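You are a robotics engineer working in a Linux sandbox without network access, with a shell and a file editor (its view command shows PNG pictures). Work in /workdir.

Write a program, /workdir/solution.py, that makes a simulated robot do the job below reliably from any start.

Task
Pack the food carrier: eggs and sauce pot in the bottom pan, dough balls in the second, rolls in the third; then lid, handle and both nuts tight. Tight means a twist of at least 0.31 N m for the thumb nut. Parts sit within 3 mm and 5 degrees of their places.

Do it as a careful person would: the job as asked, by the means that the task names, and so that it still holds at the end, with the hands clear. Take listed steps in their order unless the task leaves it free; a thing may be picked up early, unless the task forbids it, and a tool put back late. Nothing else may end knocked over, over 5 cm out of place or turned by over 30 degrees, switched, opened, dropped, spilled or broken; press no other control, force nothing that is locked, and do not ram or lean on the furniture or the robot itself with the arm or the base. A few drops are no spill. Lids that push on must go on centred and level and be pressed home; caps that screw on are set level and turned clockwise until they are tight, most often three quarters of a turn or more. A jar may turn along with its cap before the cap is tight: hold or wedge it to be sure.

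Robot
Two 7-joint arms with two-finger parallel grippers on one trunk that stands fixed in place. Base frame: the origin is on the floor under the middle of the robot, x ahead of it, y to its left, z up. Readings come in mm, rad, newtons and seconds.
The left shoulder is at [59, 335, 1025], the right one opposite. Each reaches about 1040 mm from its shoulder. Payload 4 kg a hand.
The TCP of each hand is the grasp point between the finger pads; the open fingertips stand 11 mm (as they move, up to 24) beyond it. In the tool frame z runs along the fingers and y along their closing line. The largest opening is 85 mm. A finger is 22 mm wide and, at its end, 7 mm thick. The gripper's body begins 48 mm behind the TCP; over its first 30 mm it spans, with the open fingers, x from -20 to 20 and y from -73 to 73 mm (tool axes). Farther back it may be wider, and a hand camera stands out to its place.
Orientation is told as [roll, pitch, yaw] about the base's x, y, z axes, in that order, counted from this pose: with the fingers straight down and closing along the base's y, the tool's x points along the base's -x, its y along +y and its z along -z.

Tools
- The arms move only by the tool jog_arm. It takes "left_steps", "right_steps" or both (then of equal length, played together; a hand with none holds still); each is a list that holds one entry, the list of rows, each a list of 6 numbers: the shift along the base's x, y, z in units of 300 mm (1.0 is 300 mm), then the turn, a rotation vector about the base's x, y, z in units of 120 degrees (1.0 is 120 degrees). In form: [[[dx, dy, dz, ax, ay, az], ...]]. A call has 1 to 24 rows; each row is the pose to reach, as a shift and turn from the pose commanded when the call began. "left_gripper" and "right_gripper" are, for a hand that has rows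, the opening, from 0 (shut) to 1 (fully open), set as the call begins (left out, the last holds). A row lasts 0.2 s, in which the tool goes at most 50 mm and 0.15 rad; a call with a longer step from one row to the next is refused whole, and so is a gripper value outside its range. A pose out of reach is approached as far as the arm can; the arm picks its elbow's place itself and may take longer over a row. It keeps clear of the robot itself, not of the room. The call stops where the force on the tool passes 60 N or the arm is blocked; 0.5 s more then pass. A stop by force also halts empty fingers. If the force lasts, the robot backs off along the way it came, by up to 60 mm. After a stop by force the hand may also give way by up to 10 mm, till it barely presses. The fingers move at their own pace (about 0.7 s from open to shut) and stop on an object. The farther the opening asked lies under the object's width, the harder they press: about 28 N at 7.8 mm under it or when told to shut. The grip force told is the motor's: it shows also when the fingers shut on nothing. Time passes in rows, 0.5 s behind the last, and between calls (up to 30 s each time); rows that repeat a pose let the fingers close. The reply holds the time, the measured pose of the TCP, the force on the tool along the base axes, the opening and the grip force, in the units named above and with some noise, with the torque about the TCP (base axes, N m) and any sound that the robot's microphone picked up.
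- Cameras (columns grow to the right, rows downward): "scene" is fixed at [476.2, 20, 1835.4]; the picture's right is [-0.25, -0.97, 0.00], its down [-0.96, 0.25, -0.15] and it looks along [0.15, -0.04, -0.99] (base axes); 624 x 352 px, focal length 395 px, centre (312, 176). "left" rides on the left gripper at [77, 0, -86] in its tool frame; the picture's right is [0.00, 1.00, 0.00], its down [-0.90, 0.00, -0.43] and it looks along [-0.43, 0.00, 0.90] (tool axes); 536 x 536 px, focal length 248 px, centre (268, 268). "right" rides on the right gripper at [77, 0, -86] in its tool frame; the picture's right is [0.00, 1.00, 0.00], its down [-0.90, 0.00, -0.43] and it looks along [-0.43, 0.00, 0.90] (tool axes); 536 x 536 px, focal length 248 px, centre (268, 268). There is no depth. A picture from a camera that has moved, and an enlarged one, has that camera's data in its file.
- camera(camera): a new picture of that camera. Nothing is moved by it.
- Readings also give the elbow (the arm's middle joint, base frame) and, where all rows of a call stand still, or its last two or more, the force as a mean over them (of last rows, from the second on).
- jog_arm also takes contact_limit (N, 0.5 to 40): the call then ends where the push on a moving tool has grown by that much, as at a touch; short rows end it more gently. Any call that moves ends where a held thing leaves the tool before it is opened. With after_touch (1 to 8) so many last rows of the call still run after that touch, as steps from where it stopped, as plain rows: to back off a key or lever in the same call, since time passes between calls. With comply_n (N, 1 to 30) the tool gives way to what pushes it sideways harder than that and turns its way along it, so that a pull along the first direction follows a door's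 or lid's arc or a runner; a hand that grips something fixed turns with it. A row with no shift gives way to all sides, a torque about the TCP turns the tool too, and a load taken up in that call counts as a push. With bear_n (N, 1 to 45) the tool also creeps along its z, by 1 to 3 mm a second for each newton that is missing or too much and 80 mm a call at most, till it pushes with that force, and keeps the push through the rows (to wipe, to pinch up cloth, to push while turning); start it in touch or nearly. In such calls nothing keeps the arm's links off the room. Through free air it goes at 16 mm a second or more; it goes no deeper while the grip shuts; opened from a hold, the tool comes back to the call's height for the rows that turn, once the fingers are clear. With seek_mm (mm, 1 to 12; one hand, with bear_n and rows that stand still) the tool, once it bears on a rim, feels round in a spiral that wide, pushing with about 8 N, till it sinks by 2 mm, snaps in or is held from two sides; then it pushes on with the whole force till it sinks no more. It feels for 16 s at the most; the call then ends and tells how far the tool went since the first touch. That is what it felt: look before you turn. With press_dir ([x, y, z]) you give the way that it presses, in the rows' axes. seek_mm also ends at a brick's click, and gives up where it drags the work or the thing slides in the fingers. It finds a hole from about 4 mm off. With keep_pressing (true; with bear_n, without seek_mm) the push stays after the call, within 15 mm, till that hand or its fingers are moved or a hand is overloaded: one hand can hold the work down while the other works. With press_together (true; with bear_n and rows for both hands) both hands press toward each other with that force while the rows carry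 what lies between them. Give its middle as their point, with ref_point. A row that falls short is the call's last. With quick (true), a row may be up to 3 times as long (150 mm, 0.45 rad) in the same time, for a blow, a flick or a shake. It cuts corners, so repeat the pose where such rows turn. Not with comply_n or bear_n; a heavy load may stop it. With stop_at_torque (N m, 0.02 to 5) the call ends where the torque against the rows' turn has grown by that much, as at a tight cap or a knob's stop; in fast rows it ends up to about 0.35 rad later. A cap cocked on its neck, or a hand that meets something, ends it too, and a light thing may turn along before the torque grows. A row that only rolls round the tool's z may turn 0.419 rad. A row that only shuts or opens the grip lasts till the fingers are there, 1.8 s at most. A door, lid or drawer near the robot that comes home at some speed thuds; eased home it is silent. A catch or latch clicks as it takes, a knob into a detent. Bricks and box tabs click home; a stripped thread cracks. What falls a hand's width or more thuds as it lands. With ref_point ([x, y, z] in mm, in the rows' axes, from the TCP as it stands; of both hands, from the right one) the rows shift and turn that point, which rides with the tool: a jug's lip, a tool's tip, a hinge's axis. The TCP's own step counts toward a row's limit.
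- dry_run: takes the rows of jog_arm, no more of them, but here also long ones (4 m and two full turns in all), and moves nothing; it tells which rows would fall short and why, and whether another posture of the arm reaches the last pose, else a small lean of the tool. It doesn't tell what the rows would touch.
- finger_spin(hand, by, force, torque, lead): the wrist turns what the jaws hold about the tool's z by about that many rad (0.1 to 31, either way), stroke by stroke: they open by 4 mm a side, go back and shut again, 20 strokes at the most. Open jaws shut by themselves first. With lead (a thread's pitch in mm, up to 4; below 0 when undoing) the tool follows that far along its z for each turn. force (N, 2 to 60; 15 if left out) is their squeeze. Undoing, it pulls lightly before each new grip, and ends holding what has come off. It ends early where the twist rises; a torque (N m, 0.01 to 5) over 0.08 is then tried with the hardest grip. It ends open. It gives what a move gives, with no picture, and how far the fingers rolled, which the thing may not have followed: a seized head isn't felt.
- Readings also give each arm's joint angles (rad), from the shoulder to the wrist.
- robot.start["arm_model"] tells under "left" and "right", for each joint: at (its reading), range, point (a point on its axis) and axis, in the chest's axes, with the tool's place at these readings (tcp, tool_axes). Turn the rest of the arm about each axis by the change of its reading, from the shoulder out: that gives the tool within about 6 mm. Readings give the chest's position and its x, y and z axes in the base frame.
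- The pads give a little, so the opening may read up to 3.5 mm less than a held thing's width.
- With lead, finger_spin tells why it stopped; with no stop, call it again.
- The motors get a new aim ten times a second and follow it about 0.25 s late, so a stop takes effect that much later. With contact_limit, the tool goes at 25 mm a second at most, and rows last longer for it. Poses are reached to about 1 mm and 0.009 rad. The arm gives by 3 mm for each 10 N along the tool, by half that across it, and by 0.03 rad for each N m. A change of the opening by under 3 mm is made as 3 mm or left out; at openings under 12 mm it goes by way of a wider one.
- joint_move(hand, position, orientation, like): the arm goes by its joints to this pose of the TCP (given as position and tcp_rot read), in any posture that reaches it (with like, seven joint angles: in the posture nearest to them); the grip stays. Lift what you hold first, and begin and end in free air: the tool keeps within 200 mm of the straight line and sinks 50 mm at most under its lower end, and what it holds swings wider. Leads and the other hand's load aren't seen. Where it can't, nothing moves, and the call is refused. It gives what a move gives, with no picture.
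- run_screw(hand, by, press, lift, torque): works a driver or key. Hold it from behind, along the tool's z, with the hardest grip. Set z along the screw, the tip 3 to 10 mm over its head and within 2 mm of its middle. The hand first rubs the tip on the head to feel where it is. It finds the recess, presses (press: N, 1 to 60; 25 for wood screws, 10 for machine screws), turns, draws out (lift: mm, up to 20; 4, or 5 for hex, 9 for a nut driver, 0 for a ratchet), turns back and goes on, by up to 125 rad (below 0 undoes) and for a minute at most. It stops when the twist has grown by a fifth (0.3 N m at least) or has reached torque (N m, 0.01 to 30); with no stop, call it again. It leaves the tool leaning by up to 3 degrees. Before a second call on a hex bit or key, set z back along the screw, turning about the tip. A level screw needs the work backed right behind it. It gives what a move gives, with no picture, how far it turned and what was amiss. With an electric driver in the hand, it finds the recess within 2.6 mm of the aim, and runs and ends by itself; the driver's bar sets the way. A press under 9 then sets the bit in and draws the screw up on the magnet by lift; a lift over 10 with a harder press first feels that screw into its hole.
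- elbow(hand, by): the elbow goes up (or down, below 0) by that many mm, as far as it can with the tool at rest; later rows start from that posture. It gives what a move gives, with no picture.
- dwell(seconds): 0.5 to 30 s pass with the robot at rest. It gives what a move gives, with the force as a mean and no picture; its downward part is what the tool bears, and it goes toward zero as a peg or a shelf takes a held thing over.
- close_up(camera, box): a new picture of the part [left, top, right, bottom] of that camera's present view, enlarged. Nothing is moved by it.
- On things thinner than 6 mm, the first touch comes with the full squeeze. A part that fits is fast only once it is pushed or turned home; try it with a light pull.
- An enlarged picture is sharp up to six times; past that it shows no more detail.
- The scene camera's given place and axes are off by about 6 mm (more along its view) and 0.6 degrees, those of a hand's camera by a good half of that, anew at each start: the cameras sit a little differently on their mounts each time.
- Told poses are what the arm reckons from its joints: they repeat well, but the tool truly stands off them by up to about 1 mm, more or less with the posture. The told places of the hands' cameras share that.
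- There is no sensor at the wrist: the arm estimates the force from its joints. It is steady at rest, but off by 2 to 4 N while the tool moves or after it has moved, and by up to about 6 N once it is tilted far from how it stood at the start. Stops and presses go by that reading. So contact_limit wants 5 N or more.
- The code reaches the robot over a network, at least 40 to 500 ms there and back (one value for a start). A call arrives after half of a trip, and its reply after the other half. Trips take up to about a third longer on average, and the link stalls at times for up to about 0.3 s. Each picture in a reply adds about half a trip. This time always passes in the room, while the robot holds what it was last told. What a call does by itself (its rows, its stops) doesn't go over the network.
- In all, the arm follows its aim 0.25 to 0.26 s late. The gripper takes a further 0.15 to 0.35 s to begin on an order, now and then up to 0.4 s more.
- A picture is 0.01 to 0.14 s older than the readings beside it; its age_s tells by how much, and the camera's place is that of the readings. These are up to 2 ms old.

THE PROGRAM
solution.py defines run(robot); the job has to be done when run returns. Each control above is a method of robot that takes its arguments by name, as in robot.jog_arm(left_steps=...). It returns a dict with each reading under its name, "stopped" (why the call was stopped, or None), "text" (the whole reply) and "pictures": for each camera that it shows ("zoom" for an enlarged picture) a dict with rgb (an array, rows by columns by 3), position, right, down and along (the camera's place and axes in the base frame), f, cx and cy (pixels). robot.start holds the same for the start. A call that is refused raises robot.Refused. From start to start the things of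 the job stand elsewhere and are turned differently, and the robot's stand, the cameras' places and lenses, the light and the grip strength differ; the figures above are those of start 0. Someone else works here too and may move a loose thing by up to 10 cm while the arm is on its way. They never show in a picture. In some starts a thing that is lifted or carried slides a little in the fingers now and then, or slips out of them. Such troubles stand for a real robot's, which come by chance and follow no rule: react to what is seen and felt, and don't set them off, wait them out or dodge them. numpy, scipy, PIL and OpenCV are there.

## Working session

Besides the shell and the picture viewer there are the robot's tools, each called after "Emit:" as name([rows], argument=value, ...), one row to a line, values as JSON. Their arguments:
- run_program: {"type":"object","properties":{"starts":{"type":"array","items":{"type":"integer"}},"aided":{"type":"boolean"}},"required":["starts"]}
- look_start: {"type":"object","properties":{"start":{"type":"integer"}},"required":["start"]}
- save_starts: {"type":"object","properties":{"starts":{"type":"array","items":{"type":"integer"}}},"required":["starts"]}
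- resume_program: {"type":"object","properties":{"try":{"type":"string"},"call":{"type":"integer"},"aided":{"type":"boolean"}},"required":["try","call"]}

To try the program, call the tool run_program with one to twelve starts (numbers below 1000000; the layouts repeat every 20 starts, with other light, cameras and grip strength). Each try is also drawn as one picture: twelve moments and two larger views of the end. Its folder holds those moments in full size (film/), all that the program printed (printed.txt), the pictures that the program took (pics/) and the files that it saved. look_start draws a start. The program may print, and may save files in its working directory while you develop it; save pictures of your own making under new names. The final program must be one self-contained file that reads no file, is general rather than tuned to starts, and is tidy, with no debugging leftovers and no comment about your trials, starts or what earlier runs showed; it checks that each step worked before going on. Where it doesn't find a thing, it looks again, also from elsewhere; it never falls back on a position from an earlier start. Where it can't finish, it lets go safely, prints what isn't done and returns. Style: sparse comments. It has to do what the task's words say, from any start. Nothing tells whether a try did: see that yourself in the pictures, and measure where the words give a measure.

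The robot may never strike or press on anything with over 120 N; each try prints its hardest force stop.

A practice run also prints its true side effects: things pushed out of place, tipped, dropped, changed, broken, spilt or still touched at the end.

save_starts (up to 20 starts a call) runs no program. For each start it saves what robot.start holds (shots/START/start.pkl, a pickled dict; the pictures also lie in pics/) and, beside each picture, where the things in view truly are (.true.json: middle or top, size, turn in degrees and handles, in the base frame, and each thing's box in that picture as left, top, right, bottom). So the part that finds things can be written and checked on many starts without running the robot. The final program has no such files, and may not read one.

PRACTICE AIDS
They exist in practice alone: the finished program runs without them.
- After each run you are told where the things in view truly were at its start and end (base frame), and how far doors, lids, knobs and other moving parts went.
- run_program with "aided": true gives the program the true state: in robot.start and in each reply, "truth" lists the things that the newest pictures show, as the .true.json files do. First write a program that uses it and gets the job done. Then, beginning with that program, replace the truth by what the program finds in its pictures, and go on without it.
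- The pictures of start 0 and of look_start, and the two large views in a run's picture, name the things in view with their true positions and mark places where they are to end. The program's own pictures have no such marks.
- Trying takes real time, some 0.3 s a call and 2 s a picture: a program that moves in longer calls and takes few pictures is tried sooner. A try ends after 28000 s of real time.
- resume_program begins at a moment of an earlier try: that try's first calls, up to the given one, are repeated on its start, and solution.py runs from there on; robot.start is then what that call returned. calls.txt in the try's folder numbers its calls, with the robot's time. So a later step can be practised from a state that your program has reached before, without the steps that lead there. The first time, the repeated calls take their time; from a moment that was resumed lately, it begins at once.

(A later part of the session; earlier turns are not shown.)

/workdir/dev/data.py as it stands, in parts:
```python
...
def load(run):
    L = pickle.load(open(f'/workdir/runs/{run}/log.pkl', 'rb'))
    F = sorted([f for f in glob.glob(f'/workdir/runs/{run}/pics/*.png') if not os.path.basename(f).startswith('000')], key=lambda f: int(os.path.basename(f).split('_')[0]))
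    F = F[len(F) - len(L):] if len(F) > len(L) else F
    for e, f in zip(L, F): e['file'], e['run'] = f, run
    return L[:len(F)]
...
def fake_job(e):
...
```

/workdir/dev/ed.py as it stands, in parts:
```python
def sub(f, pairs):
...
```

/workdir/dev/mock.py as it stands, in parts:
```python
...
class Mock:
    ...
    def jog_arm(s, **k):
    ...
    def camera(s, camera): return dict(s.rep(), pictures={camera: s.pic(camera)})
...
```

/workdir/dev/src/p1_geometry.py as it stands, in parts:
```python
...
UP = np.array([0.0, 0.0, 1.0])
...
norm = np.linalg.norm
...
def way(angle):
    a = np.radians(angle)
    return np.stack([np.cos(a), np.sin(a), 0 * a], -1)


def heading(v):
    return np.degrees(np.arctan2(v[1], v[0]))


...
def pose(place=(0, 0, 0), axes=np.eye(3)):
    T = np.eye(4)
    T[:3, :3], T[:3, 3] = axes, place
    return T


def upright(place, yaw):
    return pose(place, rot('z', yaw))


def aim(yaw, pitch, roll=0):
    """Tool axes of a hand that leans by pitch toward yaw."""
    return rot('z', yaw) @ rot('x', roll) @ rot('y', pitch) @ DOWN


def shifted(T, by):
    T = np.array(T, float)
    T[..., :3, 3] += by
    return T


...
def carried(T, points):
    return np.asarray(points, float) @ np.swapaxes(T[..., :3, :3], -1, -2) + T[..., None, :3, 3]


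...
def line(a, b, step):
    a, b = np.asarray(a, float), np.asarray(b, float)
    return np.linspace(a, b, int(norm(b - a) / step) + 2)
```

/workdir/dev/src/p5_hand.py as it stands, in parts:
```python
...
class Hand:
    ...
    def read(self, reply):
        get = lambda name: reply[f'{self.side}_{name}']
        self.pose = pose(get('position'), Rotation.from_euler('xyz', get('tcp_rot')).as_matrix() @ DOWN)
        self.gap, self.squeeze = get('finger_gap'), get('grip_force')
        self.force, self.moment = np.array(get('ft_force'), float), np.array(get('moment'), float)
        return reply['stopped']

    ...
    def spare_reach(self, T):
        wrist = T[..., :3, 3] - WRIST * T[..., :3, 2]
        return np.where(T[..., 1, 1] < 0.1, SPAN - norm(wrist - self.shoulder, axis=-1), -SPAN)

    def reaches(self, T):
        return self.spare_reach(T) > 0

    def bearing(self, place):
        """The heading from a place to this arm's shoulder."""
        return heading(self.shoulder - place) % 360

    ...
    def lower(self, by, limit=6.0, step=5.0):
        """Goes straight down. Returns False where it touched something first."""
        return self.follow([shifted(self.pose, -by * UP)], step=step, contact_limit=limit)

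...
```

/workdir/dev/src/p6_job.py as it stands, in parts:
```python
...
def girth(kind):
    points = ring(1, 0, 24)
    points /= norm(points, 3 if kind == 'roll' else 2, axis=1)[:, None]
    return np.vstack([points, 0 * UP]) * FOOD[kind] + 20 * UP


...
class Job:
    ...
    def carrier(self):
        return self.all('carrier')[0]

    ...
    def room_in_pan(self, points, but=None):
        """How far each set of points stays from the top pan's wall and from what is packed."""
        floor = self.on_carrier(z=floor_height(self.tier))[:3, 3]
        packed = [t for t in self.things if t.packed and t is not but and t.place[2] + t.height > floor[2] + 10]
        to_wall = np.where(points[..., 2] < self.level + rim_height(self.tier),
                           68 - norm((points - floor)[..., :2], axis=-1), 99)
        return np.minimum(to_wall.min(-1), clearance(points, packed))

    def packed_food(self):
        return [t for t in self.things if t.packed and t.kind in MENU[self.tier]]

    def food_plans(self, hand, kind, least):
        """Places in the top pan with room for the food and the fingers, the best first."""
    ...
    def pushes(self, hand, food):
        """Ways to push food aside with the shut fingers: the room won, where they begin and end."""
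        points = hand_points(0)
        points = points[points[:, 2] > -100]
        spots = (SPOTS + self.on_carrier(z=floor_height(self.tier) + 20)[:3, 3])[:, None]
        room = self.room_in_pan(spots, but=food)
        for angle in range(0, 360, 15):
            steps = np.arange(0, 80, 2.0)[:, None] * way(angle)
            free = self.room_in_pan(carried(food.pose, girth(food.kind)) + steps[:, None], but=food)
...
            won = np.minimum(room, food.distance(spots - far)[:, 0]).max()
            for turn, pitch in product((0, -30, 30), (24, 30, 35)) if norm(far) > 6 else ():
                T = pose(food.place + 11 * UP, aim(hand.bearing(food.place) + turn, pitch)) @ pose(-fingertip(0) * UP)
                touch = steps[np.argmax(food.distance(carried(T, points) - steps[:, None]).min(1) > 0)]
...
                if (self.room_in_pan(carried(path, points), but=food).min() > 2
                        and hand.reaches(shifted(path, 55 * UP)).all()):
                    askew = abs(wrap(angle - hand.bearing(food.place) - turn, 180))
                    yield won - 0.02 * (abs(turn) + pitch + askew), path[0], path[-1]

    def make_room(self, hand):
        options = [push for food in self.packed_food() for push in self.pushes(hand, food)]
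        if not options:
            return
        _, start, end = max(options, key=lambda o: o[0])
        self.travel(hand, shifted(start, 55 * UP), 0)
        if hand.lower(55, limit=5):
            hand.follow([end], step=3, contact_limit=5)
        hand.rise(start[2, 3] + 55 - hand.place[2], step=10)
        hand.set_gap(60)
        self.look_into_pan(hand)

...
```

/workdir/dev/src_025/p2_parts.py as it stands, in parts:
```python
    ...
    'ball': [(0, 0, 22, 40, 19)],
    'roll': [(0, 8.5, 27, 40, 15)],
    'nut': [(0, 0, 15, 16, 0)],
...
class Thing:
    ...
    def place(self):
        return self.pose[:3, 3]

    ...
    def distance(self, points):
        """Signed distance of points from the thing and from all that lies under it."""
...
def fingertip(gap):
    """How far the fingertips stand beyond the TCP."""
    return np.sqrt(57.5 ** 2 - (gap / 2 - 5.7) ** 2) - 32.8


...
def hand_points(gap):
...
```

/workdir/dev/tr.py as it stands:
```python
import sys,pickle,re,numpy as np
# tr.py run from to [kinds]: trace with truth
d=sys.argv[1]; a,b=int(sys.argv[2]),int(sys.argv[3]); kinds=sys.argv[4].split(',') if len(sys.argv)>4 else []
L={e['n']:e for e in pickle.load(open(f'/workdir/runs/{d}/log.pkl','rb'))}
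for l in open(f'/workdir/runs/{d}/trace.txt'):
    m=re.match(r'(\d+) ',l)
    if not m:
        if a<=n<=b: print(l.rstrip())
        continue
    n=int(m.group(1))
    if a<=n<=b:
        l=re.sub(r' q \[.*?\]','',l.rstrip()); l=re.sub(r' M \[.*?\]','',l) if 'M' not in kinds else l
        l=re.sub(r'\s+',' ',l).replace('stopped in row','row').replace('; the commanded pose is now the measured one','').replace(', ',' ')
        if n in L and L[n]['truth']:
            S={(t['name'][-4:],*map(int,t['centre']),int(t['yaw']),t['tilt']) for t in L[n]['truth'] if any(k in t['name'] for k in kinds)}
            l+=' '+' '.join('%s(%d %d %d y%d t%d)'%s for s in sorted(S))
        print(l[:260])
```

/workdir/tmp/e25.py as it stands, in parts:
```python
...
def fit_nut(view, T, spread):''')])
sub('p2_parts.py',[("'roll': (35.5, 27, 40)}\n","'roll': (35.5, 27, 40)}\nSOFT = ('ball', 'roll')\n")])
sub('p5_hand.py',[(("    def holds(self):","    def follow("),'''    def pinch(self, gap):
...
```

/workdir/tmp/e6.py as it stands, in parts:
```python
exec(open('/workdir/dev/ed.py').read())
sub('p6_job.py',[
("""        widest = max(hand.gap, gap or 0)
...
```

```bash
cd /workdir; python3 dev/tr.py 027_start201 179 190 M,stack | cut -c1-220; python3 dev/tr.py 027_start203 171 181 M,stack | cut -c1-220; sed -n 183,188p runs/027_start201/calls.txt | cut -c1-150; cat > tmp/pu3.py <<'E'
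exec(open('/workdir/dev/data.py').read())
L=load('027_start33')
e=[e for e in L if e['n']>250][0]
self,hand=fake_job(e); hand=self.hands[1]; food=self.packed_food()[0]
print(food.place,self.carrier.place,food.yaw)
points = hand_points(0)
points = points[points[:, 2] > -100]
for angle in range(180, 230, 15):
    steps = np.arange(0, 80, 2.0)[:, None] * way(angle)
    free = self.room_in_pan(carried(food.pose, girth(food.kind)) + steps[:, None], but=food)
    far = steps[max(np.argmax(free < min(free[0], 5) - 0.5) - 1, 0)]
    for turn,pitch in product((0,-15),(30,35)):
        T = pose(food.place + 11 * UP, aim(hand.bearing(food.place) + turn, pitch)) @ pose(-fingertip(0) * UP)
        touch = steps[np.argmax(food.distance(carried(T, points) - steps[:, None]).min(1) > 0)]
        path = np.array([shifted(T, s - touch) for s in line(-5 * way(angle), far, 8)])
        print(angle,turn,pitch,norm(far),norm(touch),self.room_in_pan(carried(path, points), but=food).round(),hand.spare_reach(shifted(path, 55 * UP)).round())
E
python3 tmp/pu3.py
```

```text
179 None close_up left stack_pan/thread_on/line_up/see_load/look  pan(788 39 951 y-90 t0)  pan(790 39 818 y-90 t0)
180 None camera left stack_pan/thread_on/line_up/see_load/look  pan(788 39 951 y-90 t0)  pan(790 39 818 y-90 t0)
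181 288.4 jog l stack_pan/thread_on/lower 10 p [760.5 101.1 960.6] [ 0. 26.1 -160.8] F [1.0 -0.2 -1.7] M [0.27 0.24 -0.03] gap 4.8 24.8
182 None close_up left stack_pan/thread_on/see_load/look  pan(789 39 932 y-90 t1)  pan(790 39 818 y-90 t0)
183 None camera left stack_pan/thread_on/see_load/look  pan(789 39 932 y-90 t1)  pan(790 39 818 y-90 t0)
184 292.1 jog l stack_pan/thread_on/sink_to/lower 11 p [761.3 100.8 900.9] [ 0.3 26.3 -160.7] F [-0.4 1.7 4.7] M [0.02 0.03 0.24] gap 4.8 25.0
185 None close_up left stack_pan/thread_on/sink_to/see_load/look  pan(789 39 872 y-90 t1)  pan(790 39 818 y-90 t0)
186 None camera left stack_pan/thread_on/sink_to/see_load/look  pan(789 39 872 y-90 t1)  pan(790 39 818 y-90 t0)
187 294.6 jog l stack_pan/leave_seated/let_go/set_gap 1 p [761.3 100.8 900.8] [ 0.1 26.2 -160.8] F [0.6 0.3 1.1] M [0.0 0.04 0.29] gap 24.1 0.1
188 296.0 jog l stack_pan/leave_seated/rise 4 p [760.2 100.2 931.4] [ 0.2 26.2 -160.8] F [0.8 1.9 -1.6] M [-0.25 -0.06 -0.02] gap 24.1 0.1
189 298.6 jog l stack_pan/check_seat/view_from_above/travel 10 p [731.7 63.5 956.4] [ -0.6 25.4 158. ] F [1.4 0.7 0.8] M [-0.2 0.48 -0.16] gap 24.1 0.1
190 None camera left stack_pan/check_seat/look  pan(789 39 872 y-90 t1)  pan(790 39 818 y-90 t0)
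171 None close_up left stack_pan/thread_on/line_up/see_load/look  pan(788 39 951 y-90 t0)  pan(789 39 818 y-90 t0)
172 None camera left stack_pan/thread_on/line_up/see_load/look  pan(788 39 951 y-90 t0)  pan(789 39 818 y-90 t0)
173 281.2 jog l stack_pan/thread_on/lower 10 p [760.4 101.0 966.6] [ -0.9 26.2 -161.6] F [-0.2 -1.8 -0.5] M [0.19 0.18 0.16] gap 4.8 23.6
174 None close_up left stack_pan/thread_on/see_load/look  pan(789 39 818 y-90 t0)  pan(789 40 931 y-90 t0)
175 None camera left stack_pan/thread_on/see_load/look  pan(789 39 818 y-90 t0)  pan(789 40 931 y-90 t0)
176 285.0 jog l stack_pan/thread_on/sink_to/lower 11 p [760.9 100.3 906.5] [ -0.7 26.4 -161.4] F [1.5 1.1 4.2] M [-0.1 0.23 -0.04] gap 4.8 24.1
177 None close_up left stack_pan/thread_on/sink_to/see_load/look  pan(789 39 818 y-90 t0)  pan(790 39 871 y-90 t0)
178 None camera left stack_pan/thread_on/sink_to/see_load/look  pan(789 39 818 y-90 t0)  pan(790 39 871 y-90 t0)
179 287.2 jog l stack_pan/leave_seated/let_go/set_gap 1 p [760.8 100.3 906.4] [ -0.8 26.4 -161.5] F [1.3 1.0 1.4] M [-0.13 0.25 -0.04] gap 24.0 0.0
180 288.7 jog l stack_pan/leave_seated/rise 4 p [760.4 100.0 938.5] [ -0.7 26.4 -161.5] F [0.0 -0.5 1.4] M [-0.13 0.1 -0.06] gap 24.0 0.0
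181 291.5 jog l stack_pan/check_seat/view_from_above/travel 10 p [731.2 63.5 957.0] [ 0.1 25.4 157.8] F [0.5 -2.2 1.7] M [0.34 0.27 0.1] gap 24.0 0.1
183 288.6 s camera
184 292.1 s jog_arm
185 292.1 s close_up
186 292.3 s camera
187 294.6 s jog_arm
188 296.0 s jog_arm
[781.75  33.86 845.01] [789.49  37.85 727.11] -84.86142007764083
180 0 30 26.0 54.0 [ 5.  5. -0. -2.  4.] [ 3. 10. 17. 24. 30.]
180 0 35 26.0 62.0 [-3.  4. -2. -2.  2.] [24. 31. 37. 44. 51.]
180 -15 30 26.0 52.0 [ 1.  7. 10. 11. 15.] [-0.  6. 13. 20. 26.]
180 -15 35 26.0 62.0 [-2.  4.  7.  7. 11.] [18. 24. 31. 38. 44.]
195 0 30 22.0 54.00000000000001 [ 6. 11.  4.  0.  3.] [-1.  5. 12. 18. 24.]
195 0 35 22.0 64.0 [-3.  3.  6. -0.  1.] [17. 23. 30. 36. 42.]
195 -15 30 22.0 52.0 [ 9. 16. 19. 18. 19.] [-5.  1.  7. 14. 20.]
195 -15 35 22.0 60.00000000000001 [ 2.  9. 15. 16. 18.] [13. 20. 26. 32. 39.]
210 0 30 20.0 54.0 [ 7. 14. 13. 10. 10.] [-2.  4. 10. 16. 22.]
210 0 35 20.0 62.00000000000001 [-0.  6. 12. 11. 10.] [17. 24. 30. 36. 42.]
210 -15 30 20.0 54.0 [ 6. 12. 19. 22. 22.] [-9. -3.  3.  9. 15.]
210 -15 35 20.0 64.0 [-3.  3.  9. 15. 18.] [ 7. 13. 19. 25. 31.]
225 0 30 20.0 56.0 [ 4. 10. 16. 20. 19.] [-2.  4. 10. 16. 21.]
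225 0 35 20.0 66.0 [-6.  0.  7. 13. 17.] [17. 22. 28. 34. 40.]
225 -15 30 20.0 60.0 [-1.  4.  8. 12. 14.] [-13.  -7.  -2.   4.  10.]
225 -15 35 20.0 66.0 [-6. -0.  4.  8. 10.] [ 7. 13. 19. 25. 31.]
```

```bash
cd /workdir; cat > tmp/e7.py <<'E'
exec(open('/workdir/dev/ed.py').read())
sub('p2_parts.py',[("'roll': [(0, 8.5, 27, 40, 15)],","'roll': [(0, 8.5, 27, 35, 15), (0, 0, 14, 40, 0)],")])
sub('p6_job.py',[
("product((0, -30, 30), (24, 30, 35))","product((0, -15, 15, -30, 30), (24, 28, 32, 36))"),
("pose(food.place + 11 * UP,","pose(food.place + 19 * UP,"),
("hand.reaches(shifted(path, 55 * UP))","hand.reaches(shifted(path, 50 * UP))"),
("shifted(start, 55 * UP), 0)","shifted(start, 50 * UP), 0)"),
("hand.lower(55, limit=5)","hand.lower(50, limit=5)"),
("start[2, 3] + 55 -","start[2, 3] + 50 -"),
])
E
python3 tmp/e7.py; cat > tmp/pu4.py <<'E'
exec(open('/workdir/dev/data.py').read())
L=load('027_start33')
e=[e for e in L if e['n']>250][0]
for r,a,y in [(9,210,-85),(0,0,-85),(8,30,-70),(20,185,-84),(20,150,-100),(20,240,-60),(15,90,-20),(25,0,-90)]:
    job,hand=fake_job(e); hand=job.hands[1]; food=job.packed_food()[0]
    food.pose=upright((*(job.carrier.place+r*way(a))[:2],food.place[2]),y); out=[]
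    for least in (2.5,2,0,-2):
        plans=job.food_plans(hand,'roll',least)
        if plans:
            goal,grip=plans[0]; d=goal[:3,3]-job.carrier.place
            out.append('plan r%.0f@%.0f f%.1f'%(norm(d[:2]),heading(d),job.room_in_pan(carried(goal,girth('roll')-10*UP)[None])[0])); break
        t=time.time(); opts=list(job.pushes(hand,food))
        if not opts: out.append('nopush'); continue
        w,A,B=max(opts,key=lambda o:o[0]); d=B[:3,3]-A[:3,3]
        out.append('push %.0f@%.0f (%d, %.1fs)'%(norm(d)-5,heading(d),len(opts),time.time()-t)); food.pose=shifted(food.pose,d*(1-5/norm(d)))
    print((r,a,y),out)
E
python3 tmp/pu4.py
cat > solution.py <<'E'
import numpy as np
def run(robot):
    def show(tag, r):
        T = robot.camera(camera='left')['truth']
        T = T if isinstance(T, list) else T['things']
        S = sorted({(*map(int, t['centre']), int(t['yaw']), t['tilt']) for t in T if 'pan' in t['name']}, key=lambda s: s[2])
        print(tag, r['left_position'], r['left_ft_force'], S)
    def jog(rows, **k):
        return robot.jog_arm(left_steps=[[[x / 300, y / 300, z / 300, 0, 0, 0] for x, y, z in rows]], **k)
    for tag, rows in [('down1', [(0, 0, -1)] * 2), ('+x', [(1.5, 0, 0)] * 2), ('-x', [(-1.5, 0, 0), (-3, 0, 0), (-3, 0, 0)]), ('back', [(1.5, 0, 0)] * 2),
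                      ('+y', [(0, 1.5, 0)] * 2), ('-y', [(0, -1.5, 0), (0, -3, 0), (0, -3, 0)]), ('back', [(0, 1.5, 0)] * 2)]:
        show(tag, jog(rows))
    show('open', jog([(0, 0, 0)], left_gripper=0.28))
E
```

```text
(9, 210, -85) ['push 26@180 (29, 1.0s)', 'plan r31@29 f7.1']
(0, 0, -85) ['push 34@180 (13, 1.0s)', 'plan r31@29 f5.7']
(8, 30, -70) ['nopush', 'nopush', 'nopush', 'nopush']
(20, 185, -84) ['push 14@-165 (46, 1.0s)', 'plan r30@24 f6.3']
(20, 150, -100) ['push 18@-150 (38, 1.0s)', 'plan r30@6 f6.7']
(20, 240, -60) ['push 20@180 (45, 1.0s)', 'plan r30@45 f7.9']
(15, 90, -20) ['push 14@90 (11, 1.2s)', 'nopush', 'nopush', 'nopush']
(25, 0, -90) ['push 10@0 (53, 1.2s)', 'nopush', 'plan r24@-173 f4.2']
```

Emit:
resume_program(try="027_start201", call=184, aided=true)

```text
start 201: the program ran to its end; ended at 302 s after 16 calls; force stops 0; side effects: none; picture: runs/028_start201/film.png
truly, at the start (base frame, mm): stacking pan middle [629.0, 305.0, 757.0], turned -90.0 degrees; stacking pan middle [799.0, 305.0, 757.0], turned -90.0 degrees; boiled egg middle [594.0, -113.0, 748.0], turned -88.0 degrees; boiled egg middle [594.0, -198.0, 748.0], turned -88.0 degrees; sauce pot middle [594.0, -280.0, 747.0], turned -90.0 degrees; dough ball middle [678.0, -107.0, 745.0], turned -84.0 degrees; dough ball middle [678.0, -182.0, 745.0], turned -84.0 degrees; dough ball middle [678.0, -257.0, 745.0], turned -84.0 degrees; knotted roll middle [674.0, -345.0, 748.0], turned -90.0 degrees; knotted roll middle [764.0, -345.0, 748.0], turned -90.0 degrees; carrier lid middle [804.0, -175.0, 742.0], turned -90.0 degrees; carrier handle middle [744.0, 450.0, 763.0], turned 0.0 degrees; thumb nut middle [614.0, 140.0, 736.0], turned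 -90.0 degrees; thumb nut middle [614.0, 75.0, 736.0], turned -90.0 degrees; carrier parts board middle [714.0, 40.0, 725.0], turned -90.0 degrees; bottom pan middle [789.0, 40.0, 839.0], turned -90.0 degrees
truly, at the end (base frame, mm): stacking pan middle [789.0, 39.0, 872.0], turned -90.0 degrees; stacking pan middle [790.0, 39.0, 818.0], turned -90.0 degrees; knotted roll middle [674.0, -345.0, 748.0], turned -90.0 degrees; knotted roll middle [764.0, -345.0, 748.0], turned -90.0 degrees; carrier lid middle [804.0, -175.0, 742.0], turned -90.0 degrees; carrier handle middle [744.0, 450.0, 763.0], turned 0.0 degrees; thumb nut middle [614.0, 140.0, 736.0], turned -90.0 degrees; thumb nut middle [614.0, 75.0, 736.0], turned -90.0 degrees; bottom pan middle [789.0, 40.0, 839.0], turned -90.0 degrees; carrier parts board middle [714.0, 40.0, 725.0], turned -90.0 degrees; food carrier leaflet middle [1003.0, 20.0, 853.0], turned -86.0 degrees
down1 [761.1, 101.1, 900.7] [0.7, 1.4, 5.7] [(790, 39, 818, -90, 0), (789, 40, 839, -90, 0), (789, 39, 872, -90, 1)]
+x [761.4, 101.1, 900.8] [-3.6, 2.1, 6.6] [(790, 39, 818, -90, 0), (789, 40, 839, -90, 0), (790, 39, 872, -90, 1)]
-x [760.6, 100.8, 900.9] [2.9, 0.7, 3.5] [(790, 39, 818, -90, 0), (789, 40, 839, -90, 0), (789, 39, 873, -90, 1)]
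back [760.9, 100.8, 901.0] [-0.3, 1.1, 5.7] [(790, 39, 818, -90, 0), (789, 40, 839, -90, 0), (789, 39, 872, -90, 1)]
+y [761.0, 100.8, 901.0] [-0.7, 0.1, 5.8] [(790, 39, 818, -90, 0), (789, 40, 839, -90, 0), (789, 39, 872, -90, 1)]
-y [761.1, 100.7, 901.0] [-0.8, 2.8, 6.0] [(790, 39, 818, -90, 0), (789, 40, 839, -90, 0), (789, 38, 872, -90, 1)]
back [761.3, 100.7, 900.9] [-0.9, 1.2, 6.0] [(790, 39, 818, -90, 0), (789, 40, 839, -90, 0), (789, 38, 872, -90, 1)]
open [761.2, 100.7, 900.8] [1.1, 0.4, 0.7] [(790, 39, 818, -90, 0), (789, 40, 839, -90, 0), (789, 39, 872, -90, 1)]
```

```bash
cd /workdir; python3 dev/tr.py 027_start201 156 162 ball | cut -c1-220 | grep cam; python3 dev/tr.py 025_start27 152 158 ball | cut -c1-220 | grep cam
cat > solution.py <<'E'
import numpy as np
def run(robot):
    def show(tag, r):
        T = robot.camera(camera='left')['truth']
        T = T if isinstance(T, list) else T['things']
        S = sorted({(*map(int, t['centre']), int(t['yaw']), t['tilt']) for t in T if 'pan' in t['name']}, key=lambda s: s[2])
        print(tag, r['left_position'], r['left_ft_force'], S)
    def jog(rows, **k):
        return robot.jog_arm(left_steps=[[[x / 300, y / 300, z / 300, 0, 0, 0] for x, y, z in rows]], **k)
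    for tag, (x, y) in [('same', (0, 0)), ('+x', (1.2, 0)), ('+x+y', (0, 1)), ('+x-y', (0, -2)), ('-x', (-2.4, 1)), ('+2x', (3.4, 0))]:
        jog([(0, 0, 5), (0, 0, 10), (x, y, 10), (x, y, 10)])
        show(tag, jog([(0, 0, -2 * k) for k in range(1, 8)], contact_limit=8))
    show('press', jog([(0, 0, -2), (0, 0, -3), (0, 0, -3)]))
    show('open', jog([(0, 0, 0)], left_gripper=0.28))
E
```

```text
157 None camera right pack/look_into_pan/look ball(758 27 808 y-73 t27) ball(793 74 808 y-41 t27) ball(811 16 808 y-94 t27)
161 None camera left stack_pan/measure_carrier/look ball(758 27 808 y-73 t27) ball(793 74 808 y-41 t27) ball(811 16 808 y-94 t27)
153 None camera right pack/look_into_pan/look ball(761 25 808 y-71 t27) ball(791 76 808 y-25 t27) ball(813 19 808 y-93 t27)
157 None camera left stack_pan/measure_carrier/look ball(761 25 808 y-71 t27) ball(791 76 808 y-25 t27) ball(813 19 808 y-93 t27)
```

Emit:
resume_program(try="027_start201", call=184, aided=true)

```text
start 201: the program ran to its end; ended at 317 s after 22 calls; force stops 0; side effects: none; picture: runs/029_start201/film.png
truly, at the start (base frame, mm): stacking pan middle [629.0, 305.0, 757.0], turned -90.0 degrees; stacking pan middle [799.0, 305.0, 757.0], turned -90.0 degrees; boiled egg middle [594.0, -113.0, 748.0], turned -88.0 degrees; boiled egg middle [594.0, -198.0, 748.0], turned -88.0 degrees; sauce pot middle [594.0, -280.0, 747.0], turned -90.0 degrees; dough ball middle [678.0, -107.0, 745.0], turned -84.0 degrees; dough ball middle [678.0, -182.0, 745.0], turned -84.0 degrees; dough ball middle [678.0, -257.0, 745.0], turned -84.0 degrees; knotted roll middle [674.0, -345.0, 748.0], turned -90.0 degrees; knotted roll middle [764.0, -345.0, 748.0], turned -90.0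 degrees; carrier lid middle [804.0, -175.0, 742.0], turned -90.0 degrees; carrier handle middle [744.0, 450.0, 763.0], turned 0.0 degrees; thumb nut middle [614.0, 140.0, 736.0], turned -90.0 degrees; thumb nut middle [614.0, 75.0, 736.0], turned -90.0 degrees; carrier parts board middle [714.0, 40.0, 725.0], turned -90.0 degrees; bottom pan middle [789.0, 40.0, 839.0], turned -90.0 degrees
truly, at the end (base frame, mm): stacking pan middle [790.0, 39.0, 871.0], turned -90.0 degrees; stacking pan middle [789.0, 39.0, 818.0], turned -90.0 degrees; knotted roll middle [674.0, -345.0, 748.0], turned -90.0 degrees; knotted roll middle [764.0, -345.0, 748.0], turned -90.0 degrees; carrier lid middle [804.0, -175.0, 742.0], turned -90.0 degrees; carrier handle middle [744.0, 450.0, 763.0], turned 0.0 degrees; thumb nut middle [614.0, 140.0, 736.0], turned -90.0 degrees; thumb nut middle [614.0, 75.0, 736.0], turned -90.0 degrees; bottom pan middle [789.0, 40.0, 839.0], turned -90.0 degrees; carrier parts board middle [714.0, 40.0, 725.0], turned -90.0 degrees; food carrier leaflet middle [1003.0, 20.0, 853.0], turned -86.0 degrees
same [761.0, 100.9, 900.9] [1.1, -0.4, 0.6] [(790, 39, 818, -90, 0), (789, 40, 839, -90, 0), (789, 39, 872, -90, 1)]
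+x [761.9, 101.0, 901.1] [1.7, 0.3, 2.0] [(790, 39, 818, -90, 0), (789, 40, 839, -90, 0), (790, 39, 872, -90, 1)]
+x+y [762.1, 101.6, 901.0] [0.6, 0.6, 2.9] [(790, 39, 818, -90, 0), (789, 40, 839, -90, 0), (790, 39, 872, -90, 1)]
+x-y [761.6, 100.8, 901.0] [0.4, 2.8, 2.0] [(790, 39, 818, -90, 0), (789, 40, 839, -90, 0), (790, 39, 872, -90, 1)]
-x [760.0, 101.2, 901.1] [1.4, 0.1, 1.8] [(789, 39, 818, -90, 0), (789, 40, 839, -90, 0), (788, 39, 872, -90, 1)]
+2x [761.8, 101.0, 901.1] [-2.7, 2.5, 1.7] [(789, 39, 818, -90, 0), (789, 40, 839, -90, 0), (790, 39, 872, -90, 1)]
press [761.8, 101.0, 901.0] [-3.6, 3.0, 3.9] [(789, 39, 818, -90, 0), (789, 40, 839, -90, 0), (790, 39, 872, -90, 1)]
open [761.8, 101.0, 901.1] [0.9, 0.8, 2.4] [(789, 39, 818, -90, 0), (789, 40, 839, -90, 0), (790, 39, 871, -90, 0)]
```

```bash
cd /workdir; python3 dev/tr.py 027_start70 75 84 stack | cut -c1-220 | grep -v free_h; python3 dev/tr.py 027_start70 156 166 ball | cut -c1-220| grep -v free_h;  python3 dev/tr.py 027_start203 219 229 roll | cut -c1-220| grep -v free_h; for r in 027_start1 027_start70 027_start201 027_start202 027_start203; do awk '{print $5}' runs/$r/trace.txt | cut -d/ -f1 | sort | uniq -c | sort -rn | head -7 | tr '\n' ' '; echo; done
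```

```text
75 149.2 jog l stack_pan/pick 1 p [774.0 368.5 818.2] [ -0.1 26.1 -161.8] F [0.6 1.5 -0.8] gap 24.4 0.1
76 151.4 jog l stack_pan/pick/lower 7 p [774.1 368.6 787.5] [ -0.1 26.1 -161.8] F [0.6 1.0 -0.7] gap 24.4 0.0
77 153.1 jog l stack_pan/pick/take/set_gap 1 p [773.9 368.9 787.9] [ -0.4 26. -162.5] F [0.1 1.9 -0.4] gap 4.8 41.0
78 154.6 jog l stack_pan/pick/rise 3 p [773.4 368.9 818.6] [ -0.1 26.1 -162.3] F [0.8 0.7 -0.4] gap 0.0 34.6 STOP row 3 (left hand): the held thing left the tool; the commanded pose is now the
TROUBLE the pan slipped out
81 160.6 jog l survey/travel 11 p [539.7 268.5 1009.7] [ -0.1 25.3 -180. ] F [0.2 0.1 -0.8] gap 85.1 0.0
82 161.9 jog r survey/travel 2 p [539.5 -268.0 1009.9] [ -0.3 25.5 179.8] F [0.9 1.8 0.2] gap 85.1 0.0
83 None camera left survey/look  pan(629 305 757 y-90 t0)  pan(797 307 757 y-94 t0)
84 None camera right survey/look  pan(629 305 757 y-90 t0)  pan(797 307 757 y-94 t0)
156 276.5 jog r pack/pick/take/pinch 3 p [673.2 -182.7 761.4] [ 0. 30. -165.] F [1.9 -1.4 1.9] gap 40.0 1.8
157 277.9 jog r pack/pick/rise 3 p [672.4 -182.7 790.3] [ 0. 29.9 -165. ] F [0.8 -0.4 0.6] gap 40.0 1.9
158 281.2 jog r pack/travel 19 p [665.9 71.0 893.5] [ -0.1 30.2 -122.4] F [0.1 0.8 2.2] gap 39.1 0.0 STOP row 13 (right hand): the held thing left the tool; the commanded pose is now th
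159 None camera right pack/travel/holds/look ball(678 -257 745 y-84 t18) ball(679 69 747 y-173 t149) ball(759 26 808 y-73 t27)
TROUBLE the ball slipped out
163 286.0 jog l survey/travel 2 p [540.3 268.5 1009.9] [ 0. 25.5 179.8] F [0.7 -0.4 -1.3] gap 85.1 0.0
164 290.0 jog r survey/travel 12 p [540.5 -268.5 1010.6] [ -0.2 25.3 179.9] F [0.2 2.2 0.1] gap 85.1 0.0
165 None camera left survey/look ball(669 43 744 y157 t136) ball(678 -257 745 y-84 t18) ball(759 26 808 y-73 t27)
166 None camera right survey/look ball(669 43 744 y157 t136) ball(678 -257 745 y-84 t18) ball(759 26 808 y-73 t27)
219 349.2 jog r pack/pick/take/pinch 3 p [668.0 -345.8 756.9] [ 0.1 30.1 178.4] F [-1.0 -1.0 2.9] gap 61.9 3.0
220 350.4 jog r pack/pick/rise 3 p [668.5 -345.2 785.2] [ 0.1 30. 178.4] F [-0.4 -0.5 -0.6] gap 61.9 2.4
221 353.1 jog r pack/travel 23 p [666.2 -135.3 868.1] [ 0.1 30.1 -166.5] F [0.7 -2.2 -1.2] gap 60.5 0.1 STOP row 10 (right hand): the held thing left the tool; the commanded pose is now th
222 None camera right pack/travel/holds/look roll(650 -188 750 y-111 t6) roll(761 34 866 y-85 t0)
TROUBLE the roll slipped out
226 356.6 jog l survey/travel 2 p [539.7 267.8 1010.2] [ 0.1 25.6 179.9] F [0.2 -0.6 0.4] gap 85.2 0.1
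227 359.6 jog r survey/travel 9 p [539.6 -267.8 1010.0] [ 0.3 25.6 -179.8] F [-0.9 -0.2 0.6] gap 85.2 0.0
228 None camera left survey/look roll(649 -188 750 y-112 t7) roll(761 34 866 y-85 t0)
229 None camera right survey/look roll(649 -188 750 y-112 t7) roll(761 34 866 y-85 t0)
    280 tighten     157 pack      61 stack_pan      45 start_nut      33 put_handle      26 put_lid       4 withdraw 
    278 tighten     177 pack      97 stack_pan      42 start_nut      38 put_handle      25 put_lid      12 survey 
    208 tighten     165 pack      97 put_handle      62 stack_pan      53 start_nut      25 put_lid       4 withdraw 
    277 tighten     174 pack      76 stack_pan      63 start_nut      38 put_handle      30 put_lid       4 withdraw 
    273 tighten     168 pack      63 stack_pan      60 start_nut      35 put_handle      27 put_lid       8 survey 
```

View /workdir/runs/027_start70/film.png

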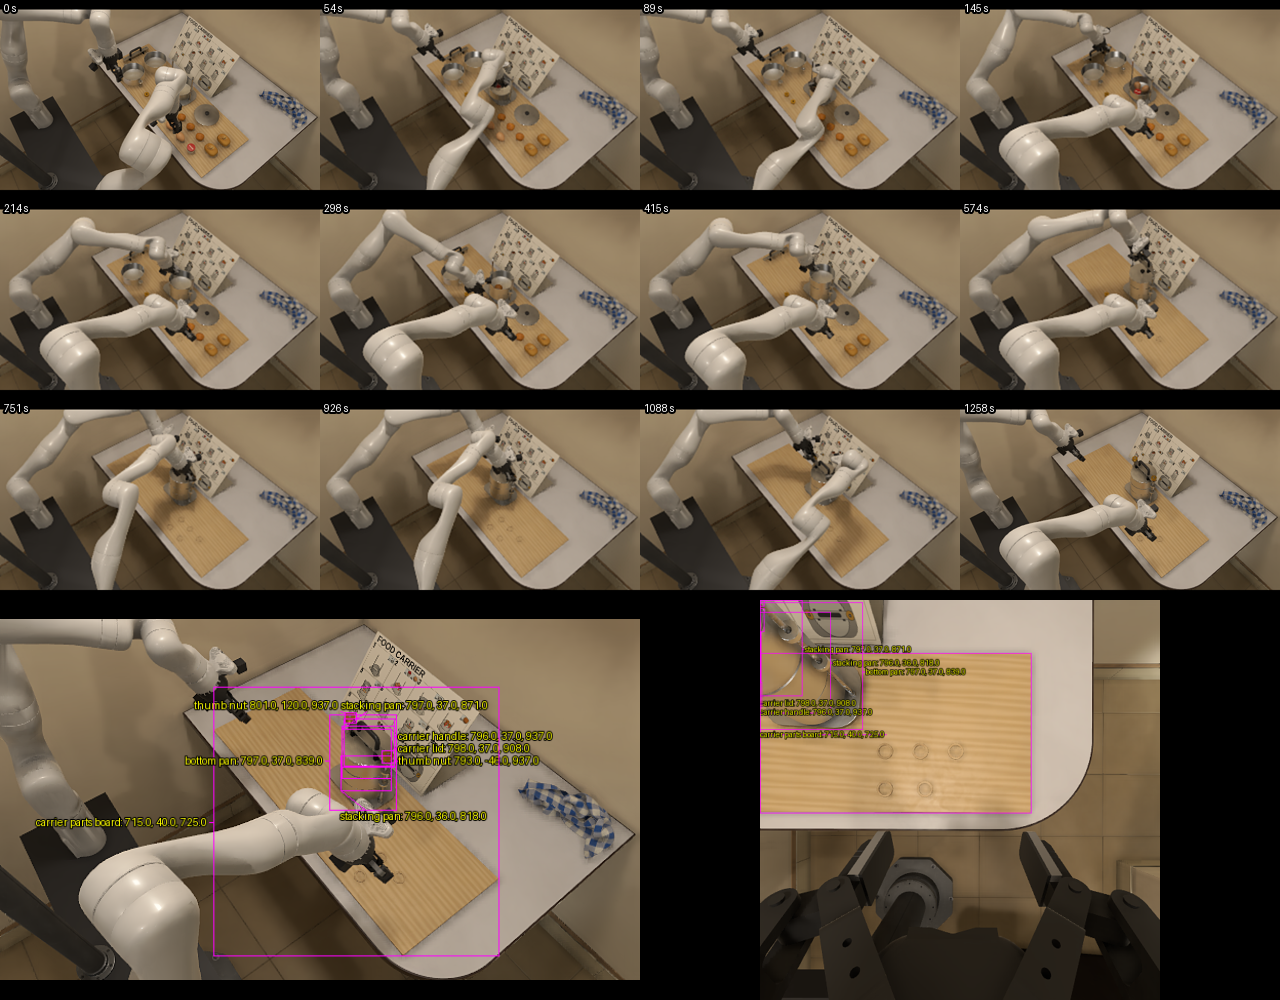

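```bash
cd /workdir; cat > tmp/dr.py <<'E'
import pickle,sys,numpy as np
for run in sys.argv[1:]:
    L=pickle.load(open(f'/workdir/runs/{run}/log.pkl','rb')); out=[]
    E=[e for e in L if 'tighten' in e['tag']]
    for i,e in enumerate(E):
        c=[t for t in e['truth'] if 'bottom' in t['name']]
        n=[t for t in e['truth'] if 'nut' in t['name'] and (t['centre'][1]>40)==(e['side']=='left')]
        nxt=E[min(i+1,len(E)-1)]
        k=[T for kind,T,p,l in nxt['things'] if kind=='nut' and (T[1,3]>40)==(e['side']=='left')][0]
        if c and n: out.append('%s%d,%d,%d[%.0f,%.0f]'%(e['side'][0],c[0]['centre'][0]-789,c[0]['centre'][1]-40,c[0]['yaw']+90,*(k[:2,3]-n[0]['centre'][:2])))
    print(run,' '.join(out))
E
python3 tmp/dr.py 027_start70 027_start203 027_start1; python3 dev/tr.py 027_start70 560 590 M,nut | cut -c1-200
```

```text
027_start70 l0,0,0[0,-1] r0,0,0[1,0] l0,0,0[-1,-1] r0,0,0[1,-0] l1,0,0[-0,-1] r1,0,0[1,-0] l1,0,0[0,-1] r1,-1,0[1,0] l1,-1,0[-0,-0] r1,-1,0[1,1] l2,-1,0[0,-1] r2,-1,0[1,0] l2,-1,0[-0,-1] r2,-1,0[0,0] l2,-1,0[0,-1] r2,-1,0[1,-0] l3,-1,-1[0,-1] r3,-1,-1[1,-0] l3,-1,-1[-0,-1] r3,-1,-1[1,-1] l3,-2,-1[0,-0] r4,-2,-1[1,1] l4,-2,-1[-1,-1] r4,-2,-1[1,0] l4,-2,-1[0,-1] r4,-2,-1[1,0] l5,-2,-1[-0,-1] r5,-2,-1[1,-0] l5,-2,-1[0,-1] r5,-2,-1[1,-0] l6,-2,-1[-0,-1] r6,-2,-1[1,-0] l6,-3,-1[0,-1] r6,-2,-1[1,-0] l6,-3,-1[-0,-0] r7,-3,-1[1,0] l7,-3,-1[0,-1] r7,-3,-1[1,0] l7,-3,-1[-0,-1] r7,-3,-1[1,0] l8,-3,-2[-0,-1] r8,-3,-2[1,0] l8,-3,-2[0,-1] r7,-3,-2[0,0] l7,-3,-2[0,-1] l8,-3,-3[0,-0] r8,-3,-3[1,0] r8,-3,-3[1,0]
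027_start203 l0,0,0[0,-1] r0,0,0[0,-0] l0,0,0[0,-1] r0,0,0[1,-1] l0,0,0[0,-0] r1,-1,0[0,0] l1,-1,0[-0,-0] r1,-1,0[0,-0] l1,-1,0[-0,-1] r1,-1,0[1,-0] l1,-1,0[-0,-0] r1,-1,0[1,-0] l1,-1,0[0,-1] r1,-1,0[1,-0] l2,-1,0[-1,-1] r2,-1,0[1,-0] l2,-1,0[-0,-1] r2,-1,0[1,-0] l2,-1,0[0,-1] r2,-1,0[1,-1] l2,-1,0[0,-1] r2,-1,0[1,-1] l2,-1,0[-1,-1] r3,-1,0[1,-1] l3,-1,0[-1,-1] r3,-1,0[1,-1] l3,-2,0[-0,-0] r3,-2,0[0,-0] l3,-2,0[0,-0] r3,-2,0[1,-0] l3,-2,0[0,-1] r3,-2,0[1,0] l4,-2,0[-0,-1] r4,-2,0[0,-0] l4,-2,0[-0,-1] r4,-2,0[1,-0] l4,-2,0[0,-1] r4,-2,0[1,-1] l4,-2,0[-1,-1] r4,-2,0[1,-1] l5,-2,0[-0,-1] r5,-2,0[1,-0] l5,-2,0[-0,-1] r5,-2,0[1,-1] l5,-2,0[-0,-1] l5,-2,0[0,-1] r5,-2,0[0,-1] r5,-2,0[0,-1]
027_start1 l0,0,0[1,-1] r0,0,0[0,-0] l0,0,0[0,-1] r0,0,0[1,-1] l1,0,0[-0,-1] r1,0,0[-0,-1] l1,0,0[0,0] r1,-1,0[0,0] l1,-1,0[0,-0] r1,-1,0[0,-0] l1,-1,0[1,-0] r1,-1,0[0,-0] l1,-1,0[-0,-0] r1,-1,0[1,-0] l2,-1,0[0,-0] r2,-1,0[-0,-0] l2,-1,0[0,-0] r2,-1,0[0,-0] l2,-1,0[0,-0] r2,-1,0[0,-0] l2,-1,0[0,-1] r2,-1,0[1,-0] l3,-1,0[-0,-1] r3,-1,0[1,-1] l3,-1,0[-0,-1] r3,-1,0[1,-1] l3,-1,0[-0,-1] r3,-1,0[-0,-1] l3,-1,0[0,-1] r3,-1,0[0,-1] l3,-1,0[0,-1] r3,-1,0[1,-0] l3,-1,0[1,-1] r3,-1,0[1,-1] l3,-1,0[-0,-1] r4,-1,0[0,-1] l4,-1,0[-0,-1] r4,-2,0[0,0] l4,-2,0[0,-0] r4,-2,0[-0,-0] l4,-2,0[0,-0] r4,-2,0[0,-0] l4,-2,0[0,-1] r4,-2,0[-0,0] l4,-2,0[1,-0] l4,-2,0[1,-0] r4,-2,0[0,-0] r4,-2,0[0,-0]
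560 1009.1 jog l tighten/_logged_stroke/stroke/swing 11 p [791.8 127.8 958.1] [ -0.1 29.9 114.2] F [-4.2 0.1 0.2] M [-0.05 -0.47 0.14] gap 28.8 42.0
561 None close_up left tighten/_logged_stroke/stroke/see_nut/look  nut(793 -45 938 y-89 t0)  nut(796 121 938 y-139 t0)
562 1012.8 jog r tighten/_logged_stroke/stroke/swing 11 p [786.1 -40.9 959.1] [ -0.1 29.9 151.2] F [-5.2 0.7 1.2] M [-0.22 0.02 0.16] gap 29.9 43.2
563 None close_up right tighten/_logged_stroke/stroke/see_nut/look  nut(793 -45 938 y-164 t0)  nut(796 121 938 y-139 t0)
564 1015.6 jog r tighten/_logged_stroke/stroke/take_nut/set_gap 1 p [786.0 -40.8 959.3] [ -0.1 29.9 151. ] F [-1.2 0.8 0.1] M [-0.25 -0.1 0.18] gap 38.0 0.0
565 1020.6 jog r tighten/_logged_stroke/stroke/take_nut 21 p [791.0 -53.0 956.5] [ 0.2 30.1 -118.2] F [-1.7 -0.1 0.6] M [0.04 -0.09 -0.02] gap 38.0 0.2
566 1022.2 jog r tighten/_logged_stroke/stroke/take_nut/set_gap 1 p [790.0 -52.7 956.8] [ 0.2 30. -118.2] F [-4.1 0.2 0.3] M [0.12 -0.14 -0.05] gap 29.9 42.6
567 1023.6 jog l tighten/_logged_stroke/stroke/take_nut/set_gap 1 p [792.9 126.9 957.2] [ 0.1 29.8 114.2] F [-1.4 -2.0 -1.0] M [-0.08 -0.41 0.16] gap 37.5 0.0
568 1028.6 jog l tighten/_logged_stroke/stroke/take_nut 21 p [787.4 116.0 957.5] [ -0.1 29.8 -153.7] F [0.5 1.8 -0.7] M [-0.23 -0.15 0.0] gap 37.5 0.0
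569 1030.0 jog l tighten/_logged_stroke/stroke/take_nut/set_gap 1 p [787.3 116.2 957.4] [ -0.1 29.8 -153.8] F [0.5 1.8 -0.7] M [-0.23 -0.14 0.0] gap 28.8 42.9
570 1033.0 jog l tighten/_logged_stroke/stroke/swing 11 p [789.9 126.4 957.9] [ -0.3 29.9 131.1] F [-3.0 -1.4 -0.2] M [0.0 -0.61 0.1] gap 28.1 42.9
571 None close_up left tighten/_logged_stroke/stroke/see_nut/look  nut(794 -46 938 y-165 t0)  nut(796 120 937 y152 t0)
572 1036.8 jog r tighten/_logged_stroke/stroke/swing 11 p [786.5 -43.4 957.2] [ 0. 30. 166.6] F [-2.8 1.9 -2.2] M [-0.16 0.25 -0.13] gap 29.9 42.8
573 None close_up right tighten/_logged_stroke/stroke/see_nut/look  nut(794 -45 937 y120 t0)  nut(796 121 937 y152 t0)
574 1039.5 jog r tighten/_logged_stroke/stroke/take_nut/set_gap 1 p [786.5 -43.5 957.4] [ -0.1 30.1 166.4] F [2.1 1.5 -2.3] M [-0.25 0.14 -0.1] gap 38.0 0.2
575 1042.5 jog r tighten/_logged_stroke/stroke/take_nut 11 p [789.3 -52.1 956.9] [ 0.1 29.9 -134.7] F [0.2 0.4 0.5] M [-0.01 0.13 0.01] gap 38.0 0.0
576 1044.1 jog r tighten/_logged_stroke/stroke/take_nut/set_gap 1 p [788.7 -51.6 957.2] [ 0. 29.9 -134.6] F [-3.2 1.8 0.9] M [-0.02 0.01 -0.05] gap 28.8 43.1
577 1045.3 jog l tighten/_logged_stroke/stroke/take_nut/set_gap 1 p [790.2 126.8 958.2] [ 0. 29.9 131.3] F [-1.4 -2.2 -0.7] M [-0.01 -0.46 0.15] gap 38.0 0.2
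578 1048.3 jog l tighten/_logged_stroke/stroke/take_nut 11 p [787.7 116.3 957.2] [ -0.1 30.1 -163.7] F [0.5 0.5 -1.3] M [-0.11 -0.24 0.04] gap 38.0 0.1
579 1049.9 jog l tighten/_logged_stroke/stroke/take_nut/set_gap 1 p [787.3 117.8 957.2] [ -0.3 30. -163.7] F [-1.4 2.7 -1.2] M [-0.07 -0.22 -0.03] gap 29.9 42.5
580 1052.9 jog l tighten/_logged_stroke/stroke/swing 11 p [791.5 127.4 957.7] [ -0.2 29.7 121.3] F [-6.4 0.4 0.1] M [0.27 -0.68 0.2] gap 29.9 43.0
581 None close_up left tighten/_logged_stroke/stroke/see_nut/look  nut(794 -46 937 y117 t0)  nut(797 120 937 y77 t0)
582 1056.7 jog r tighten/_logged_stroke/stroke/swing 11 p [787.7 -41.5 957.5] [ 0.2 30.2 150.3] F [2.1 3.7 0.0] M [-0.4 0.09 0.06] gap 28.1 42.5
583 None close_up right tighten/_logged_stroke/stroke/see_nut/look  nut(794 -46 937 y40 t0)  nut(797 120 937 y77 t0)
584 1058.7 jog r tighten/_logged_stroke/stroke/take_nut/set_gap 1 p [787.4 -41.3 957.0] [ 0.1 30.2 150.3] F [1.6 1.9 -1.0] M [-0.49 0.23 -0.01] gap 38.0 0.1
585 1063.7 jog r tighten/_logged_stroke/stroke/take_nut 21 p [790.9 -53.0 957.6] [ 0.1 30. -123.8] F [0.0 -0.5 -2.6] M [0.16 0.01 0.14] gap 38.0 0.1
586 1065.4 jog r tighten/_logged_stroke/stroke/take_nut/set_gap 1 p [790.2 -52.6 957.3] [ 0.2 29.9 -123.7] F [-0.4 -0.1 -2.0] M [0.12 0.03 0.13] gap 28.3 43.2
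587 1067.2 jog l tighten/_logged_stroke/stroke/take_nut/set_gap 1 p [792.0 127.1 957.9] [ -0.1 29.8 121.4] F [-2.3 -2.6 -0.4] M [0.01 -0.64 0.28] gap 38.0 0.0
588 1072.2 jog l tighten/_logged_stroke/stroke/take_nut 21 p [789.3 113.3 955.9] [ 0. 30.5 -147.9] F [1.2 1.9 -0.2] M [-0.3 -0.04 0.01] gap 38.0 0.1
589 1073.8 jog l tighten/_logged_stroke/stroke/take_nut/set_gap 1 p [788.6 114.7 956.2] [ -0.2 30.5 -147.9] F [-0.9 4.1 0.6] M [-0.27 0.03 0.03] gap 29.9 42.8
590 1076.8 jog l tighten/_logged_stroke/stroke/swing 11 p [790.0 126.0 956.4] [ -0.1 30.1 137.2] F [-4.5 -0.8 0.3] M [0.18 -0.56 0.05] gap 29.9 43.1
```

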